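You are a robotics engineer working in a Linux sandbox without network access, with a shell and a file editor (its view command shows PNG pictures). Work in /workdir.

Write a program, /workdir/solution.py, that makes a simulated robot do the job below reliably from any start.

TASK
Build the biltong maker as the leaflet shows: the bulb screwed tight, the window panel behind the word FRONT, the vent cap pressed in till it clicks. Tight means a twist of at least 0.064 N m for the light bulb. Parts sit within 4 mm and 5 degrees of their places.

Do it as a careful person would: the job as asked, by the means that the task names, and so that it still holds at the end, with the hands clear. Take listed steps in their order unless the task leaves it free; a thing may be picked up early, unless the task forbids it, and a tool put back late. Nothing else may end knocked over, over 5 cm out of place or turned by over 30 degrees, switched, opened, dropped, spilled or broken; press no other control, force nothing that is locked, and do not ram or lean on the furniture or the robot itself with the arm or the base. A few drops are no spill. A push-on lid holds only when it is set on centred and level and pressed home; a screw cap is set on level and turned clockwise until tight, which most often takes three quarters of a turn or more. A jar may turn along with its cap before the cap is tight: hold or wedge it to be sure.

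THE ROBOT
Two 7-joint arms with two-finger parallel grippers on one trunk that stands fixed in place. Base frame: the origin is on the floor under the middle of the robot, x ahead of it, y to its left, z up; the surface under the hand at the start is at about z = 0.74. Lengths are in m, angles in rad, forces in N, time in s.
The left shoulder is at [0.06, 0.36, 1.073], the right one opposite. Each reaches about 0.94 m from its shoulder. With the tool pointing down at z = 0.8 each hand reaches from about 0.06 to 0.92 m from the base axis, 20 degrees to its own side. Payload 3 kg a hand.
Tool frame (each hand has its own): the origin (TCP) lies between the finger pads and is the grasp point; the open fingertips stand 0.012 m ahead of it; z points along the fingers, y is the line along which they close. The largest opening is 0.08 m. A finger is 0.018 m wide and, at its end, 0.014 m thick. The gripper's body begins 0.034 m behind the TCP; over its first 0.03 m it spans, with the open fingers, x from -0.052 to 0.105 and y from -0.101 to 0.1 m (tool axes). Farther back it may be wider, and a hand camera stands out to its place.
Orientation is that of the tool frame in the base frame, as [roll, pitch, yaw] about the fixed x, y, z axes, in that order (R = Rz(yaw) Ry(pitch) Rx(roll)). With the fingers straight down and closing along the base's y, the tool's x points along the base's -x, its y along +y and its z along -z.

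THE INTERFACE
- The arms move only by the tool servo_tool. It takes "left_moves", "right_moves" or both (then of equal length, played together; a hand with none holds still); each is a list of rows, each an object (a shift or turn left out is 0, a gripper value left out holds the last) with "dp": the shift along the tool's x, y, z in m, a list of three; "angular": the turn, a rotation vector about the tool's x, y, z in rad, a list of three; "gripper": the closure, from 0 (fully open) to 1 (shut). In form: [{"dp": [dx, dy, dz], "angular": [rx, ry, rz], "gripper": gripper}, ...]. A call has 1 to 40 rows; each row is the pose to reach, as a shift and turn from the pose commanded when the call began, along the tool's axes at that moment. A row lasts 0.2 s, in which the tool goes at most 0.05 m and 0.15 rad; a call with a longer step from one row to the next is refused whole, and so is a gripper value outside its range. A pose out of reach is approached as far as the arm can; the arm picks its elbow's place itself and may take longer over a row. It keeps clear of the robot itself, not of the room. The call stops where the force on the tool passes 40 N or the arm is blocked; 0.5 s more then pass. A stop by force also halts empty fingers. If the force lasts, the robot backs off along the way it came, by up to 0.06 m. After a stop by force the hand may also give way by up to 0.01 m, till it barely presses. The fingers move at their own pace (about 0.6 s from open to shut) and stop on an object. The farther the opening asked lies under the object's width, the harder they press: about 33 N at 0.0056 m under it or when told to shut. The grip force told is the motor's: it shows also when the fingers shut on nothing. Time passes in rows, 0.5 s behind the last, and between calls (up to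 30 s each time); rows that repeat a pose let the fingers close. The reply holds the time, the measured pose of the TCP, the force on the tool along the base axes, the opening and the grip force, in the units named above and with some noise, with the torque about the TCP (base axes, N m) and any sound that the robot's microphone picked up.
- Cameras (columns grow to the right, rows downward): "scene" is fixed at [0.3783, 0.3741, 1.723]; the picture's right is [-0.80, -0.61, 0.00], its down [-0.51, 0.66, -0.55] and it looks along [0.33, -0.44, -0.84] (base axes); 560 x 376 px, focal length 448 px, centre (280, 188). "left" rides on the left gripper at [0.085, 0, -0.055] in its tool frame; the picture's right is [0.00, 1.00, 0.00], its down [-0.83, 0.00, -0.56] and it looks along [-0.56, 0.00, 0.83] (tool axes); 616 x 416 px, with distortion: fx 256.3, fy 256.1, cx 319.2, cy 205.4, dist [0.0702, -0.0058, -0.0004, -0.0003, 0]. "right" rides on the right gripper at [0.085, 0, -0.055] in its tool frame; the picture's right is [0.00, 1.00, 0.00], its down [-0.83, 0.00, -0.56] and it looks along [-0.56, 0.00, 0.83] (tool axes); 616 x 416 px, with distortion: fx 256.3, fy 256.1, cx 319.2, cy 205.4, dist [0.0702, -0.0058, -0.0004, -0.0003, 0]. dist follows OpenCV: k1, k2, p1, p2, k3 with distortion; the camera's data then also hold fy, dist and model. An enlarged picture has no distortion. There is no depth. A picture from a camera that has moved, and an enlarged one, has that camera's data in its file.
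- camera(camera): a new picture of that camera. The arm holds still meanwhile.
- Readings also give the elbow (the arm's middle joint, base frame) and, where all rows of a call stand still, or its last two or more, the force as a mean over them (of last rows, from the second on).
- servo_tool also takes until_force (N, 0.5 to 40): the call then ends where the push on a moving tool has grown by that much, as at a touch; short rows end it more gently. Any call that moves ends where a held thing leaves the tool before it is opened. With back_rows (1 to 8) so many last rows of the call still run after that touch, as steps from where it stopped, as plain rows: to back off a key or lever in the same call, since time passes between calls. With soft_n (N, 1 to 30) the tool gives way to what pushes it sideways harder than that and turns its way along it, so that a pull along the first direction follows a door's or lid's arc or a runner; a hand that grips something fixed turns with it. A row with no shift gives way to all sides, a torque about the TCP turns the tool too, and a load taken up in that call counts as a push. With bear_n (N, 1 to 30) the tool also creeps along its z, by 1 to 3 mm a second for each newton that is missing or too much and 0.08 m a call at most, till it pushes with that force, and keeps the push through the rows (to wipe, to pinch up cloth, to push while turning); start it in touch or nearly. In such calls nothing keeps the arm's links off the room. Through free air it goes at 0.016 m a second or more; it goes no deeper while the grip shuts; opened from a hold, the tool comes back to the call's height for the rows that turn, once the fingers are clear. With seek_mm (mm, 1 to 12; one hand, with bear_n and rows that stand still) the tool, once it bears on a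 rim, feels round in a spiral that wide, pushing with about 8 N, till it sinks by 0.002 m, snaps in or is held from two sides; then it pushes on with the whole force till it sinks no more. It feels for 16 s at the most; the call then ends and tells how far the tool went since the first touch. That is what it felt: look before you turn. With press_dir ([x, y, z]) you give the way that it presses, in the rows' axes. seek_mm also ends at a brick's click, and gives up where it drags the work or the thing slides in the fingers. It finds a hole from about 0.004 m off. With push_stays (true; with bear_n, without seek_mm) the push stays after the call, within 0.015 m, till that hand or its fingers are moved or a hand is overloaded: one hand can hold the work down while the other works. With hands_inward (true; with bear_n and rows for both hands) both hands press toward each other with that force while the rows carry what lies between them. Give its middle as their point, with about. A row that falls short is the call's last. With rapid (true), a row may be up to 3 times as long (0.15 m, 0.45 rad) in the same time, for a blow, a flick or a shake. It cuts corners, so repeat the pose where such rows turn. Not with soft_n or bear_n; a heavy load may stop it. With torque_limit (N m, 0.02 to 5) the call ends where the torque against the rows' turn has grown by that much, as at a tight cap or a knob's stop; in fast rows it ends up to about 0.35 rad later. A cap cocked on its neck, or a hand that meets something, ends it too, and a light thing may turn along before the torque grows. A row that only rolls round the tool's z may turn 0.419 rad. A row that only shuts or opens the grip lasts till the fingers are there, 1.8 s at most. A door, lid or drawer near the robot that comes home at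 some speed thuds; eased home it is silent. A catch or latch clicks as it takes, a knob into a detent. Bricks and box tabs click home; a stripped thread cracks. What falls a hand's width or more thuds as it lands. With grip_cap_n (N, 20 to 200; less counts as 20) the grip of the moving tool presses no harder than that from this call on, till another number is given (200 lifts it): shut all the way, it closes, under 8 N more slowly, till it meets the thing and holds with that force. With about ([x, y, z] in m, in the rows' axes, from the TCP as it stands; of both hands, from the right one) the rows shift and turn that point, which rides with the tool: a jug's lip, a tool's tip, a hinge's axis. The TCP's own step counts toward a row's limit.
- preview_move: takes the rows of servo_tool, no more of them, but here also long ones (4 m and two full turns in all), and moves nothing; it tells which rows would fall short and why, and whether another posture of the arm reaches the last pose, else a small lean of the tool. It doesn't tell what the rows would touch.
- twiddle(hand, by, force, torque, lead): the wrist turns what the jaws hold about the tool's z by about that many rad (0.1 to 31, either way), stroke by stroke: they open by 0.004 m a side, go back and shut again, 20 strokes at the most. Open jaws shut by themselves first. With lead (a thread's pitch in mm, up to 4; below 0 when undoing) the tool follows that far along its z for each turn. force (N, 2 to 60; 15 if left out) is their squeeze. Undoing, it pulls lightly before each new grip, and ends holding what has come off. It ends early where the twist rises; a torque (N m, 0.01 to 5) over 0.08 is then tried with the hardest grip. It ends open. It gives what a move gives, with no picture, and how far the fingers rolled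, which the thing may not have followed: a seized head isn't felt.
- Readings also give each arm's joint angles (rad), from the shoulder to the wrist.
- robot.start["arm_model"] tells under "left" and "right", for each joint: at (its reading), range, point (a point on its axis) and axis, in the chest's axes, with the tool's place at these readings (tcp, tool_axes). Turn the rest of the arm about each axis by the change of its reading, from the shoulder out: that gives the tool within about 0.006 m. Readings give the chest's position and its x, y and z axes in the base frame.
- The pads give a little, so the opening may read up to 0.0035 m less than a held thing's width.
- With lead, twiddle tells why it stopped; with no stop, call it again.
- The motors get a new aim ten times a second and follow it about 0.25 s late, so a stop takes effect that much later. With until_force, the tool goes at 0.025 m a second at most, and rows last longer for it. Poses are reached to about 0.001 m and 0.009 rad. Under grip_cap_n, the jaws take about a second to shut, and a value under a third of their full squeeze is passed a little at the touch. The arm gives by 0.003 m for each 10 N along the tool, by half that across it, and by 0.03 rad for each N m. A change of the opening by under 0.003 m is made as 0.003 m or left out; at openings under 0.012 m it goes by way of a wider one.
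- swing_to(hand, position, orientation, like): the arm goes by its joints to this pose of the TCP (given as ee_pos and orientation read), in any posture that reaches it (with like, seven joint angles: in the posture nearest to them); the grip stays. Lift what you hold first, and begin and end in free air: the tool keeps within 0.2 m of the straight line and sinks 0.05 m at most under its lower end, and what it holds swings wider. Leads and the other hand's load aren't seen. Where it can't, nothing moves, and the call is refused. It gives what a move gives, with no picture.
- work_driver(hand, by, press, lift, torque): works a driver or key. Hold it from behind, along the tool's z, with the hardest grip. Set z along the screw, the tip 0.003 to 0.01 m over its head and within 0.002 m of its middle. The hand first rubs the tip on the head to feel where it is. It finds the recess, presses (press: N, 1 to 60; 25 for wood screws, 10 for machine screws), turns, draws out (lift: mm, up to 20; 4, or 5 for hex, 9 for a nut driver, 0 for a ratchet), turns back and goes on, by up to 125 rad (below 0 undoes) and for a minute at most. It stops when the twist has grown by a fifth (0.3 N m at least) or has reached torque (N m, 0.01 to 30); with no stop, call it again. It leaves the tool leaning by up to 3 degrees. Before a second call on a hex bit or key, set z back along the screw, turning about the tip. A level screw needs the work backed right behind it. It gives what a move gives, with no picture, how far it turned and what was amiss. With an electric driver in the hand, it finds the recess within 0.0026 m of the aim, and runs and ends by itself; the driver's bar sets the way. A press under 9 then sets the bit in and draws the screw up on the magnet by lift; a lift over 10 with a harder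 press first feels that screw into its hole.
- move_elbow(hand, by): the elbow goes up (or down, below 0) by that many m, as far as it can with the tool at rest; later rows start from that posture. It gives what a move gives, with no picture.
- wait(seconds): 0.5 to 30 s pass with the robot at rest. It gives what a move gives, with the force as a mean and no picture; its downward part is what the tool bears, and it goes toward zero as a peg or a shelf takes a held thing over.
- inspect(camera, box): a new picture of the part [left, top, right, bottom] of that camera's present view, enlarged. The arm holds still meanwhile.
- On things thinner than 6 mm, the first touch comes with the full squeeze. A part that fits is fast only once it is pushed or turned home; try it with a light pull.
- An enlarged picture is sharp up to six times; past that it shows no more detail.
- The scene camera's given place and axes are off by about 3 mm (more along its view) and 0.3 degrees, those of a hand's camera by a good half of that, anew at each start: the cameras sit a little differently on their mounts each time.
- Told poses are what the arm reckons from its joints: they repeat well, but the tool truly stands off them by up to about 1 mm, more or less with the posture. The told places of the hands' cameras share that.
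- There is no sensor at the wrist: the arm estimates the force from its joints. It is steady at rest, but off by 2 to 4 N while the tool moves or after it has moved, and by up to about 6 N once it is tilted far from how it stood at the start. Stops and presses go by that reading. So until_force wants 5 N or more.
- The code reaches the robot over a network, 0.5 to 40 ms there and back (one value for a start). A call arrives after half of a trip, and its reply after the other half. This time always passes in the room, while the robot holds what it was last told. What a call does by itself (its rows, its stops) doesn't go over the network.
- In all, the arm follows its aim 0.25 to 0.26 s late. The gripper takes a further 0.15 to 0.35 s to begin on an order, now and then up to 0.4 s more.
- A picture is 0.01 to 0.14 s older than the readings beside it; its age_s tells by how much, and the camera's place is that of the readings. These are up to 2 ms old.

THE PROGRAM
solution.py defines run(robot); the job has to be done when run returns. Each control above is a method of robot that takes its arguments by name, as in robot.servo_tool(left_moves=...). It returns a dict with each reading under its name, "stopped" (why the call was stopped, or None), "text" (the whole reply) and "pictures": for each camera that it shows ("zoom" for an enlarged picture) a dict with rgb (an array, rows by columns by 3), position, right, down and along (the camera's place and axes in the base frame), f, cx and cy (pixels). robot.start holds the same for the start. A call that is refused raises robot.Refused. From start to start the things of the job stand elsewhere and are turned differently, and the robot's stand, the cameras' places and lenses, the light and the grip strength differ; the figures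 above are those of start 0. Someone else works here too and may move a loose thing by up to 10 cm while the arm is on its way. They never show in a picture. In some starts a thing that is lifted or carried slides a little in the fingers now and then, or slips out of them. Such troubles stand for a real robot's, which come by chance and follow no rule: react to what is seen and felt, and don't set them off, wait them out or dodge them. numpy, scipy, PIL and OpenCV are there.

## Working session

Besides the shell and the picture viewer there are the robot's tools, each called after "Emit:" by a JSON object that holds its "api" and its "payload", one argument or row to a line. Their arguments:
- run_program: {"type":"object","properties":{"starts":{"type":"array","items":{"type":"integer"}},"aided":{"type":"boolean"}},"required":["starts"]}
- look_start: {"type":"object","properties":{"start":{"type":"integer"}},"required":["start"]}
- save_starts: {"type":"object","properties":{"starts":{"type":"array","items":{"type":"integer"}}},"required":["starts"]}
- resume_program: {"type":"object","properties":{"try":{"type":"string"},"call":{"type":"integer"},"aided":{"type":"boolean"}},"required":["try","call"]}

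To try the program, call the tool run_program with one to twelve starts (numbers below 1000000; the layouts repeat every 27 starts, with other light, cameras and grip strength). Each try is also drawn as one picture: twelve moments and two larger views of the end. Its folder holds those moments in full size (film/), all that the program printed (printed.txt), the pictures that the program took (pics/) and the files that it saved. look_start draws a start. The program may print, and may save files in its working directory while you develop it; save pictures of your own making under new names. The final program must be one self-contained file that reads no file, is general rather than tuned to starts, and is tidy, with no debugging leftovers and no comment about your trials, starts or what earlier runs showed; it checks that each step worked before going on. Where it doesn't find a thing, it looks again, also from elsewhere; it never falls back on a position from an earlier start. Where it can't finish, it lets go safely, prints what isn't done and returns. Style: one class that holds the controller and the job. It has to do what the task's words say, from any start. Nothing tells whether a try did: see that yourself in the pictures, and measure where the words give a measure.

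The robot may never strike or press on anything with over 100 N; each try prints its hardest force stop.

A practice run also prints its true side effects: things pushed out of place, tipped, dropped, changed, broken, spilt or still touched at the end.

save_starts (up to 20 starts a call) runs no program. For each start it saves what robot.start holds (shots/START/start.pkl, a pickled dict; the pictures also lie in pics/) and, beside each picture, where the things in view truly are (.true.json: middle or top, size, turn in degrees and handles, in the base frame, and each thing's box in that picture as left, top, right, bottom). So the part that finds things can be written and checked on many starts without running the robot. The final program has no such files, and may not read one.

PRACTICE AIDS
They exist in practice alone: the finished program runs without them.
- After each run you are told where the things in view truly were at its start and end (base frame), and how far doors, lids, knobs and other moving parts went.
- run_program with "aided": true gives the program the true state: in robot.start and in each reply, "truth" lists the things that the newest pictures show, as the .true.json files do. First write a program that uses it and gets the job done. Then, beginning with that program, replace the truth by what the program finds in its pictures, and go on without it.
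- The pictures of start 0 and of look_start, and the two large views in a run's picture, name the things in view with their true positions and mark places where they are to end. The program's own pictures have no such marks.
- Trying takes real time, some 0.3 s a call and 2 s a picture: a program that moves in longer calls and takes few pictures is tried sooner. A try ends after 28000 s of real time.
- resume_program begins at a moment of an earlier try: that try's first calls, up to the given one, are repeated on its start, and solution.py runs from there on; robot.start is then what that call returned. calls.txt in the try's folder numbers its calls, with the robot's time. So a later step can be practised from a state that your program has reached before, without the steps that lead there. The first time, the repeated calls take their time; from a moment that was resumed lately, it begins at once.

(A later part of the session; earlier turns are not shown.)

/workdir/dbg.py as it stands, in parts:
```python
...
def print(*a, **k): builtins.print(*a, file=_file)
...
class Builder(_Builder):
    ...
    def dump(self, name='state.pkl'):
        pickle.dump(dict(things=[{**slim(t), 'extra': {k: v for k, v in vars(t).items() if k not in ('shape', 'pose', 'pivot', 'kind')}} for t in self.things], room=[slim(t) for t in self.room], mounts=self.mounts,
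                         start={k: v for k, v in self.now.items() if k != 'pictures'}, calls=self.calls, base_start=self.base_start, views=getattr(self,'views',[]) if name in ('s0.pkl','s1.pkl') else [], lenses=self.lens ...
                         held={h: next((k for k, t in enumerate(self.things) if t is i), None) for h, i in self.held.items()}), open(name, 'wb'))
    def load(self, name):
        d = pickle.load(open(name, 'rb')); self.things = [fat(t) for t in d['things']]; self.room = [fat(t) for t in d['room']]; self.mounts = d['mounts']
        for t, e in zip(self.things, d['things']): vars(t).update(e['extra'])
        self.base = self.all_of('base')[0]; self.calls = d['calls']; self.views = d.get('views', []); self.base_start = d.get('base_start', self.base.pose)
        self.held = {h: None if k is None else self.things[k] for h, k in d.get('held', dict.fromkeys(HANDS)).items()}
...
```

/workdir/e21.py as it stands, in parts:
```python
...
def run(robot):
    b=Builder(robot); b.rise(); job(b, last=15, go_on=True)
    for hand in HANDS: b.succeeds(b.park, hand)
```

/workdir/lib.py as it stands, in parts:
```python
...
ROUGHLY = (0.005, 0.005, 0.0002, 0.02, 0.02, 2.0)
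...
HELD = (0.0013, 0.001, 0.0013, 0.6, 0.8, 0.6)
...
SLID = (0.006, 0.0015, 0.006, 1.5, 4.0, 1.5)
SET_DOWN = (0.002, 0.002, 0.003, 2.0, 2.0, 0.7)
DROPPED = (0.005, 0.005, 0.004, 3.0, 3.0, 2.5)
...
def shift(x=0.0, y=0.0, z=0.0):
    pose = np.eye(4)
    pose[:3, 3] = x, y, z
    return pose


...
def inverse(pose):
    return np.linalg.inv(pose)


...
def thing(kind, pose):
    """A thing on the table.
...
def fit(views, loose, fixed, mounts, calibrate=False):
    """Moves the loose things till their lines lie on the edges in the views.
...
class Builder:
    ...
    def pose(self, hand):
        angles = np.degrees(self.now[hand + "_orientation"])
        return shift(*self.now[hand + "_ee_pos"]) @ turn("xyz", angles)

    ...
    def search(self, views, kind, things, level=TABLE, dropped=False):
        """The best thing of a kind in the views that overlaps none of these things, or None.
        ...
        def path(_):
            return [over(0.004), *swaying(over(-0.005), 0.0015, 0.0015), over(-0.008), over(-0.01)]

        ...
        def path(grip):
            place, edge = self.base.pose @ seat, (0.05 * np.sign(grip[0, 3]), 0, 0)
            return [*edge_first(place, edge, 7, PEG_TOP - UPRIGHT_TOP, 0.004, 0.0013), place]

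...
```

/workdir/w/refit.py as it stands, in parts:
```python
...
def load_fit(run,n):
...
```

```bash
cd /workdir/w; cat refit.py; ls ../runs | wc -l; ls ../runs/043_start121/ | tr '\n' ' '; df -h /workdir | tail -1
```

```text
"load a logged fit: views, loose, fixed, mounts"
import sys,pickle,glob,json
sys.path.insert(0,'/workdir')
from off import *
import viz
from PIL import Image
def pics(run): return sorted(glob.glob(run+'/pics/*zoom.png'))
def load_fit(run,n):
    d=pickle.load(open(f'{run}/fits/{n:03d}.pkl','rb'));P=pics(run);V=[]
    J=[json.load(open(p[:-3]+'json')) for p in P]
    for v in d['views']:
        told=v['tool']@v['lens']
        k=min(range(len(P)),key=lambda k:np.linalg.norm(np.array(J[k]['position'])-told[:3,3])+abs(J[k]['f']-v['focal'])+abs(J[k]['cx']-.5-v['centre'][0])+1e-7*abs(k-v.get('n',0)))
        rgb=np.array(Image.open(P[k]).convert('RGB'))
        w=SimpleNamespace(**v);w.light=cv2.GaussianBlur(rgb.astype(np.float32),(0,0),0.6)+8;w.hands=[fat(h) for h in v['hands']];w.rgb=rgb
        V.append(w)
    return V,[(fat(i),s) for i,s in d['loose']],[fat(o) for o in d['fixed']],d['mounts']
def draw(V,items,others=(),out='/workdir/w/a.png',cols=3,scale=1):
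    ims=[]
    for v in V:
        im=overlay(v,items,others);ims.append(cv2.resize(im,None,fx=scale,fy=scale,interpolation=cv2.INTER_AREA))
    viz.sheet(out,ims,cols)
170
calls.txt film film.png fits log.txt pics printed.txt s0.pkl s1.pkl s10.pkl s11.pkl s12.pkl s13.pkl s14.pkl s15.pkl s16.pkl s17.pkl s18.pkl s2.pkl s3.pkl s4.pkl s5.pkl s6.pkl s7.pkl s8.pkl s9.pkl solution.py truth.txt /dev/vda        252G   17G   65G  21% /
```

```bash
cd /workdir/w; cat > q1.py <<'E'
from refit import *
import re,time
from multiprocessing import Pool
D=np.array([-.1,-.075,-.05,-.025,0,.025,.05,.075,.1])
def one(run):
    L=open(run+'/log.txt').read().split('\n');out=[]
    for i,l in enumerate(L):
        m=re.search(r'fit(\d+) (pan|rod) ',l)
        if not m: continue
        nxt=' '.join(L[i+1:i+5]); n=int(m[1])
        V,loose,fixed,mounts=load_fit(run,n)
        if loose[0][0].kind!=m[2]: continue
        for v in V: v.gains=getattr(v,'gains',np.ones(3)); v.maps={}; v.known=None
        item,sig=loose[0]
        stage='seat' if tuple(sig)==SET_DOWN else 'sight' if tuple(sig)==HELD else 'spot2' if 'GRIP' in L[i+1] else 'spot1' if tuple(sig)==ROUGHLY else None
        if not stage: continue
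        fit(V,loose,fixed,mounts); others=fixed+[a for a,_ in loose[1:]]
        q,g=[],[]
        for d in D:
            h=thing(item.kind,item.pose@shift(y=d)); h.pivot=shift(y=-d)@item.pivot
            fit(V,[(h,SLID if stage=='sight' else ROUGHLY if stage!='seat' else DROPPED)],others,dict(mounts))
            q.append(h.quality); g.append((inverse(item.pose)@h.pose)[1,3])
        out.append((run[-12:],n,item.kind,stage,item.quality,np.array(q),np.array(g)))
    return out
if __name__=='__main__':
    runs=[r for r in sorted(glob.glob('/workdir/runs/04[1239]_*')) if os.path.exists(r+'/log.txt') and not r.endswith('049_start121')]
    with Pool(2) as p: R=sum(p.map(one,runs,1),[])
    pickle.dump(R,open('q1.pkl','wb'))
E
cat > q1s.py <<'E'
import pickle,numpy as np,collections
np.set_printoptions(suppress=True,linewidth=200,precision=2)
R=pickle.load(open('q1.pkl','rb'));G=collections.defaultdict(list)
for r in R: G[r[2],r[3]].append(r)
for k in sorted(G):
    rs=G[k];Q=np.array([np.where(np.abs(r[6])>.008,r[4]-r[5],np.nan) for r in rs])
    print(k,len(rs))
    for p in (0,5,25,50): print('   margin p',p,np.nanpercentile(Q[:,[0,1,2,3,5,6,7,8]],p,axis=0))
    print('   worst',[(rs[i][0],rs[i][1],round(float(np.nanmin(Q[i])),2),round(float(rs[i][4]),2)) for i in np.argsort(np.nanmin(Q,1))[:3]])
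E
export OMP_NUM_THREADS=1; time python3 q1.py; python3 q1s.py 2>&1 | grep -v Warn
```

```text
('pan', 'seat') 41
   margin p 0 [ 0.11  0.03  0.03 -0.07 -0.01  0.04  0.06  0.12]
   margin p 5 [ 0.13  0.12  0.06 -0.01  0.03  0.09  0.12  0.14]
   margin p 25 [0.19 0.16 0.14 0.05 0.09 0.13 0.18 0.22]
   margin p 50 [0.24 0.19 0.16 0.09 0.12 0.17 0.23 0.25]
   worst [('041_start100', 14, -0.07, 0.45), ('041_start104', 13, -0.04, 0.47), ('042_start110', 15, -0.01, 0.55)]
('pan', 'sight') 60
   margin p 0 [-0.12 -0.14 -0.14 -0.1  -0.18 -0.12 -0.   -0.01]
   margin p 5 [ 0.15  0.11  0.07 -0.01  0.01  0.05  0.1   0.08]
   margin p 25 [0.21 0.16 0.14 0.07 0.08 0.11 0.18 0.2 ]
   margin p 50 [0.27 0.21 0.18 0.11 0.1  0.15 0.21 0.22]
   worst [('042_start112', 15, -0.18, 0.25), ('041_start102', 14, -0.1, 0.34), ('043_start122', 15, -0.01, 0.45)]
('pan', 'spot1') 43
   margin p 0 [ 0.03  0.01 -0.04 -0.08 -0.09  0.02  0.05  0.08]
   margin p 5 [ 0.07  0.04  0.05 -0.07 -0.04  0.14  0.12  0.14]
   margin p 25 [ 0.15  0.11  0.1  -0.03  0.04  0.17  0.19  0.21]
   margin p 50 [ 0.22  0.18  0.16 -0.    0.18  0.22  0.25  0.3 ]
   worst [('041_start103', 10, -0.09, 0.52), ('042_start117', 15, -0.08, 0.61), ('043_start126', 10, -0.08, 0.5)]
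('pan', 'spot2') 41
   margin p 0 [ 0.06  0.   -0.12 -0.06 -0.03 -0.07  0.01  0.05]
   margin p 5 [ 0.12  0.02 -0.11 -0.05  0.01  0.01  0.07  0.1 ]
   margin p 25 [ 0.18  0.09 -0.02  0.    0.05  0.06  0.13  0.15]
   margin p 50 [0.22 0.14 0.01 0.06 0.08 0.11 0.16 0.22]
   worst [('043_start126', 11, -0.12, 0.5), ('/041_start91', 16, -0.12, 0.54), ('043_start124', 11, -0.11, 0.55)]
('rod', 'seat') 118
   margin p 0 [ 0.1   0.05 -0.   -0.   -0.05 -0.03  0.03  0.11]
   margin p 5 [0.17 0.09 0.05 0.03 0.01 0.05 0.09 0.16]
   margin p 25 [0.21 0.14 0.09 0.06 0.06 0.1  0.15 0.22]
   margin p 50 [0.29 0.19 0.14 0.09 0.08 0.15 0.24 0.33]
   worst [('/041_start91', 53, -0.05, 0.63), ('/041_start96', 51, -0.03, 0.58), ('/041_start91', 49, -0.02, 0.6)]
('rod', 'sight') 121
   margin p 0 [ 0.06  0.08  0.03  0.   -0.04  0.03  0.08  0.06]
   margin p 5 [0.16 0.11 0.09 0.05 0.04 0.11 0.14 0.14]
   margin p 25 [0.22 0.21 0.14 0.1  0.09 0.16 0.23 0.27]
   margin p 50 [0.29 0.26 0.2  0.12 0.13 0.22 0.3  0.34]
   worst [('042_start114', 42, -0.04, 0.55), ('042_start116', 45, 0.0, 0.61), ('042_start117', 45, 0.01, 0.47)]
('rod', 'spot1') 174
   margin p 0 [-0.1  -0.17 -0.17 -0.08 -0.   -0.   -0.   -0.  ]
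   margin p 5 [0.12 0.1  0.07 0.05 0.04 0.05 0.06 0.08]
   margin p 25 [0.16 0.14 0.1  0.08 0.08 0.09 0.11 0.15]
   margin p 50 [0.19 0.16 0.12 0.1  0.11 0.13 0.14 0.18]
   worst [('049_start141', 41, -0.17, 0.42), ('/041_start95', 50, -0.08, 0.29), ('042_start115', 56, -0.0, 0.62)]
('rod', 'spot2') 171
   margin p 0 [ 0.07  0.04 -0.1  -0.05 -0.12 -0.13 -0.   -0.  ]
   margin p 5 [0.1  0.07 0.05 0.02 0.04 0.05 0.09 0.14]
   margin p 25 [0.16 0.14 0.11 0.08 0.09 0.12 0.16 0.18]
   margin p 50 [0.19 0.17 0.14 0.12 0.13 0.15 0.19 0.2 ]
   worst [('043_start119', 40, -0.13, 0.54), ('043_start119', 48, -0.12, 0.61), ('041_start101', 44, -0.11, 0.59)]
real	3m2.919s
user	5m50.974s
sys	0m4.373s
```

```bash
cd /workdir; grep -H "follow_up False" runs/0[34]*/log.txt | sed 's/runs.//; s/.log.txt: *//; s/\[[^]]*\] ypr.*\] q/q/; s/ moved.*//' | awk '{print $1,$4,$NF}' | sed 's/\[[0-9]*\]//' | awk '{k=$2; n[k]++; if(k=="base") print} END{for(k in n) print k,n[k]}' | uniq -c | tail -40; grep -c "SEARCH" runs/0[34]*/log.txt | awk -F: '{s+=$2} END{print "searches",s}'; cd runs/049_start150; awk '/==== r0/{f=1} /FAILED/{f=0} f' log.txt | grep -E "PLAN|TROUBLE|follow_up" | head -12 | cut -c1-160
```

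```text
      1 049_start121 base 0.08
      2 049_start121 base 0.07
      1 049_start121 base 0.06
      1 pan 1
      1 window 2
      1 rod 13
      1 cap 11
      1 base 4
      1 lid 5
      1 back 8
      1 bulb 14
      1 gauze 9
      1 holder 2
      1 q 37
searches 124
PLAN rod cost 103.43 right [-3, 0, 6, -90, 25, 0] spin 180 cpu 2.1
PLAN rod cost 103.24 right [-3, 0, 6, 90, -25, 0] spin 0 cpu 2.2
PLAN rod cost 103.24 right [-3, 0, 6, 90, -25, 0] spin 0 cpu 5.9
PLAN rod cost 1.68 right [0, 90, -1, 90, 0, -25] spin 0 cpu 2.2
PLAN rod cost 103.31 right [0, 90, 6, 90, 0, -25] spin 0 cpu 1.7
PLAN rod cost 0.37 right [0, 0, 6, -90, 0, 0] spin 180 cpu 5.5
PLAN rod cost 103.31 right [0, 90, 6, 90, 0, -25] spin 0 cpu 1.6
PLAN rod cost 0.37 right [0, 0, 6, -90, 0, 0] spin 180 cpu 5.1
PLAN rod cost 103.30 right [0, 90, 6, 90, 0, -25] spin 0 cpu 1.2
PLAN rod cost 0.37 right [0, 0, 6, -90, 0, 0] spin 180 cpu 4.6
PLAN rod cost 103.30 right [0, 90, 6, 90, 0, -25] spin 0 cpu 1.4
PLAN rod cost 0.37 right [0, 0, 6, -90, 0, 0] spin 180 cpu 4.8
```

```bash
cd /workdir && ls && wc -l src/*.py && cat build.sh && cat src/00_head.py
```

```text
__pycache__
all.txt
build.sh
dbg.py
devlib.py
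e1.py
e10.py
e11.py
e12.py
e13.py
e14.py
e15.py
e16.py
e17.py
e18.py
e19.py
e2.py
e20.py
e21.py
e3.py
e4.py
e5.py
e6.py
e7.py
e8.py
e9.py
ed.py
geo.py
lf.sh
lg.sh
lib.py
mk.sh
off.py
pics
runs
sheet.py
shots
solution.py
src
start0
viz.py
w
   190 src/00_head.py
   208 src/10_shapes.py
   231 src/15_arm.py
   133 src/17_grips.py
   394 src/20_vision.py
   248 src/30_motion.py
   297 src/40_look.py
   282 src/50_handle.py
   277 src/60_job.py
    63 src/70_steps.py
     4 src/90_run.py
  2327 total
#!/bin/bash
# ./build.sh [experiment.py]  -> solution.py ; also lib.py (without run) for offline tests
cd /workdir
cat $(ls src/[0-8]*.py) > lib.py
if [ -n "$1" ]; then cat lib.py dbg.py "$1" > solution.py; else cat lib.py src/90_run.py > solution.py; fi
python3 -m py_compile solution.py
"""Builds the biltong maker: bulb, drip pan, four panels, three rods, lid and vent cap.

Parts are found by matching their shapes to pictures from the hand cameras. While one hand
holds a part over its place, the other looks at both, and the offset seen is taken out.
Lengths are in metres and angles in degrees unless a name says otherwise.
"""
from functools import partial
from itertools import groupby, product
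from types import SimpleNamespace

import cv2
import numpy as np
from scipy.spatial.transform import Rotation

HANDS = ("left", "right")
OTHER = {"left": "right", "right": "left"}
SIDE = {"left": 1, "right": -1}

# The robot.
UPPER_ARM, FOREARM, WRIST_OFFSET, WRIST_TO_TCP = 0.3266, 0.3928, 0.088, 0.207
FOREARM_BEND = np.arctan2(0.0825, 0.384)
ROLL_INWARD, ROLL_OUTWARD = 209.0, 119.0
OPEN, FINGERTIP = 0.08, 0.012
DOWN = np.diag([-1.0, 1.0, -1.0, 1.0])
CAMERA = np.array([[0, -0.8285, -0.56, 0.085],
                   [1, 0, 0, 0],
                   [0, -0.56, 0.8285, -0.055],
                   [0, 0, 0, 1]])
MOUNT_ERROR = np.r_[0.0013, 0.0013, 0.0025, np.radians([0.15, 0.15, 0.15])]
VIEW_ERROR = np.r_[0.0006, 0.0006, 0.0006, np.radians([0.05, 0.05, 0.05])]
BLACK, WHITE = 8, 263  # Pixel values are raised a little, so that their ratios stay finite.

# Where the hands wait, look from and work, and the room that they keep.
PARK = {"left": (0.52, 0.33, 1.22), "right": (0.52, -0.45, 1.2)}
STATIONS = ({"left": (0.6, 0.27), "right": (0.6, -0.4)}, {"right": (0.62, -0.1)})
MORE_STATIONS = ({"right": (0.52, -0.3), "left": (0.55, 0.08)},)
NEAREST = 0.45
WORKSPACE = ((0.42, 1.0), (-0.7, 0.5))
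EASY_REACH = 0.765
BASE_PLAY = 0.041
STANDOFF, RETREAT = 0.07, 0.06
ROD_PUSHES = np.array([(0.02, 0, 0), (0.03, 0, 0), (0.04, 0, 0), (0, 0.04, 0), (0, 0.065, 0)])
GRAZE = 0.0015
LEAST_DEPTH = 0.01
ATTEMPTS = 5

# The costs by which plans are ranked.
HANDOVER, AWKWARD, FORBIDDEN = 0.6, 1.2, 100.0

# How far a pose may be off, as a shift and a turn.
ROUGHLY = (0.005, 0.005, 0.0002, 0.02, 0.02, 2.0)
NEARLY = (0.0015, 0.0015, 0, 0, 0, 0.5)
STANDING = (0.003, 0.001, 0.0007, 1.5, 0.1, 0.2)
LEANING = (0.001, 0.0004, 0.0003, 1.2, 0.05, 0.2)
HELD = (0.0013, 0.001, 0.0013, 0.6, 0.8, 0.6)
ROLLED = (0.002, 0.001, 0.002, 7.0, 7.0, 0.5)
SLID = (0.006, 0.0015, 0.006, 1.5, 4.0, 1.5)
SET_DOWN = (0.002, 0.002, 0.003, 2.0, 2.0, 0.7)
DROPPED = (0.005, 0.005, 0.004, 3.0, 3.0, 2.5)
UPTURNED = (0.005, 0.005, 0.0005, 0.7, 0.7, 0)

# The least scores that count: of a fit to edges, of a scan for colours, and of colours after a fit.
FOUND, LIKELY, ALIKE = 0.25, 0.7, 0.55

# How far a part may be from its seat, from its grip, and from where it was last seen.
SEATED_ASIDE, SEATED_ABOVE, SEATED_BELOW = 0.008, 0.0045, 0.007
MOST_SKEW, MOST_MOVED = 7.0, 0.2

# The kit.
PANELS = ("back", "window", "gauze")
TABLE = 0.74
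BASE_TOP, GROOVE_FLOOR, UPRIGHT_TOP, PEG_TOP, SOCKET_TOP = 0.036, 0.012, 0.118, 0.128, 0.058
GROOVE_X, GROOVE_Y = 0.06775, 0.10775
PANEL_HEIGHT, PANEL_HALF, WIDE_HALF, GAUZE_HALF = 0.235, 0.0045, 0.1115, 0.062
LEDGE_OUT, NOTCH_FLOOR, TOOTH_TOP, NOTCH_PITCH = 0.0155, 0.213, 0.223, 0.035
SLOT_PITCH, SLOT_FLOOR = 0.052, 0.008
ROD_RADIUS, ROD_HALF, ROD_ON_REST = 0.006, 0.1015, 0.02
LID_RIM, LID_TOP, COLLAR_TOP, COLLAR_RADIUS = 0.009, 0.018, 0.036, 0.027
LID_INNER = np.array([0.073, 0.113])
CAP_SPIGOT, CAP_TOP, CAP_RADIUS = 0.010, 0.024, 0.026
BULB_CENTRE, BULB_RADIUS, BULB_GRIP = 0.0495, 0.0225, 0.0575
PAN_TOP = 0.018
BOX_TOP = GROOVE_FLOOR + PANEL_HEIGHT


# Geometry

def shift(x=0.0, y=0.0, z=0.0):
    pose = np.eye(4)
    pose[:3, 3] = x, y, z
    return pose


def turn(axis, degrees):
    pose = np.eye(4)
    pose[:3, :3] = Rotation.from_euler(axis, degrees, degrees=True).as_matrix()
    return pose


def about(point, motion):
    """The motion, made about the given point instead of the origin."""
    return shift(*point) @ motion @ shift(*-np.asarray(point))


def twist(vector):
    """The pose of six numbers: a shift and a rotation vector in radians."""
    pose = shift(*vector[:3])
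    pose[:3, :3] = Rotation.from_rotvec(vector[3:]).as_matrix()
    return pose


def untwist(pose):
    return np.r_[pose[:3, 3], Rotation.from_matrix(pose[:3, :3]).as_rotvec()]


def inverse(pose):
    return np.linalg.inv(pose)


def apply(pose, points):
    return np.asarray(points, float) @ pose[:3, :3].T + pose[:3, 3]


def unit(vectors):
    return vectors / np.maximum(np.linalg.norm(vectors, axis=-1, keepdims=True), 1e-12)


def dot(a, b):
    return np.sum(a * b, axis=-1)


def wrap(degrees, period=360.0):
    return (degrees + period / 2) % period - period / 2


def distance(pose, other):
    """How far two poses are apart, in millimetres and degrees together."""
    step = untwist(inverse(pose) @ other)
    return np.linalg.norm(np.r_[1000 * step[:3], np.degrees(step[3:])])


def shortfall(value, enough):
    """A cost that is nothing at enough, one at zero and forbidding below zero."""
    return np.clip(1 - value / enough, 0, None) ** 2 + FORBIDDEN * (value < 0)


def heading(pose):
    return np.degrees(np.arctan2(pose[1, 0], pose[0, 0]))


def tool(position, yaw=0.0, tilt=0.0, roll=0.0):
    """A tool pose: fingers down, then tilted toward the heading yaw, the camera trailing."""
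    return shift(*position) @ turn("z", yaw) @ turn("x", roll) @ turn("y", -tilt) @ DOWN


def sight_line(azimuth, elevation):
    """The direction in which one looks down at something from this elevation."""
    yaw, dip = np.radians(azimuth), np.radians(elevation)
    return np.stack([np.cos(yaw) * np.cos(dip), np.sin(yaw) * np.cos(dip), -np.sin(dip)], -1)


def box(x, y, z):
    """A box as its lowest and highest corner; a single number stands for a range about zero."""
    return np.array([(-a, a) if np.isscalar(a) else sorted(a) for a in (x, y, z)], float).T


def box_edges(corners):
    low, high = corners
    edges = []
    for axis in range(3):
        for pick in product((low, high), repeat=2):
            ends = np.array([low, high])
            for other, corner in zip(((axis + 1) % 3, (axis + 2) % 3), pick):
                ends[:, other] = corner[other]
            if high[axis] > low[axis] and not any(np.array_equal(ends, e) for e in edges):
                edges.append(ends)
    return edges


def box_skin(corners, step):
    """Points on the surface of a box, about step apart."""
    axes = [np.linspace(a, b, int(np.ceil((b - a) / step)) + 1) for a, b in corners.T]
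    grid = np.stack(np.meshgrid(*axes), -1).reshape(-1, 3)
    return grid[((grid == corners[0]) | (grid == corners[1])).any(1)]


def disc_boxes(radius, z):
    """Boxes that fill most of an upright cylinder."""
    return [box(radius * np.cos(a), radius * np.sin(a), z) for a in np.radians([20, 45, 70])]
```

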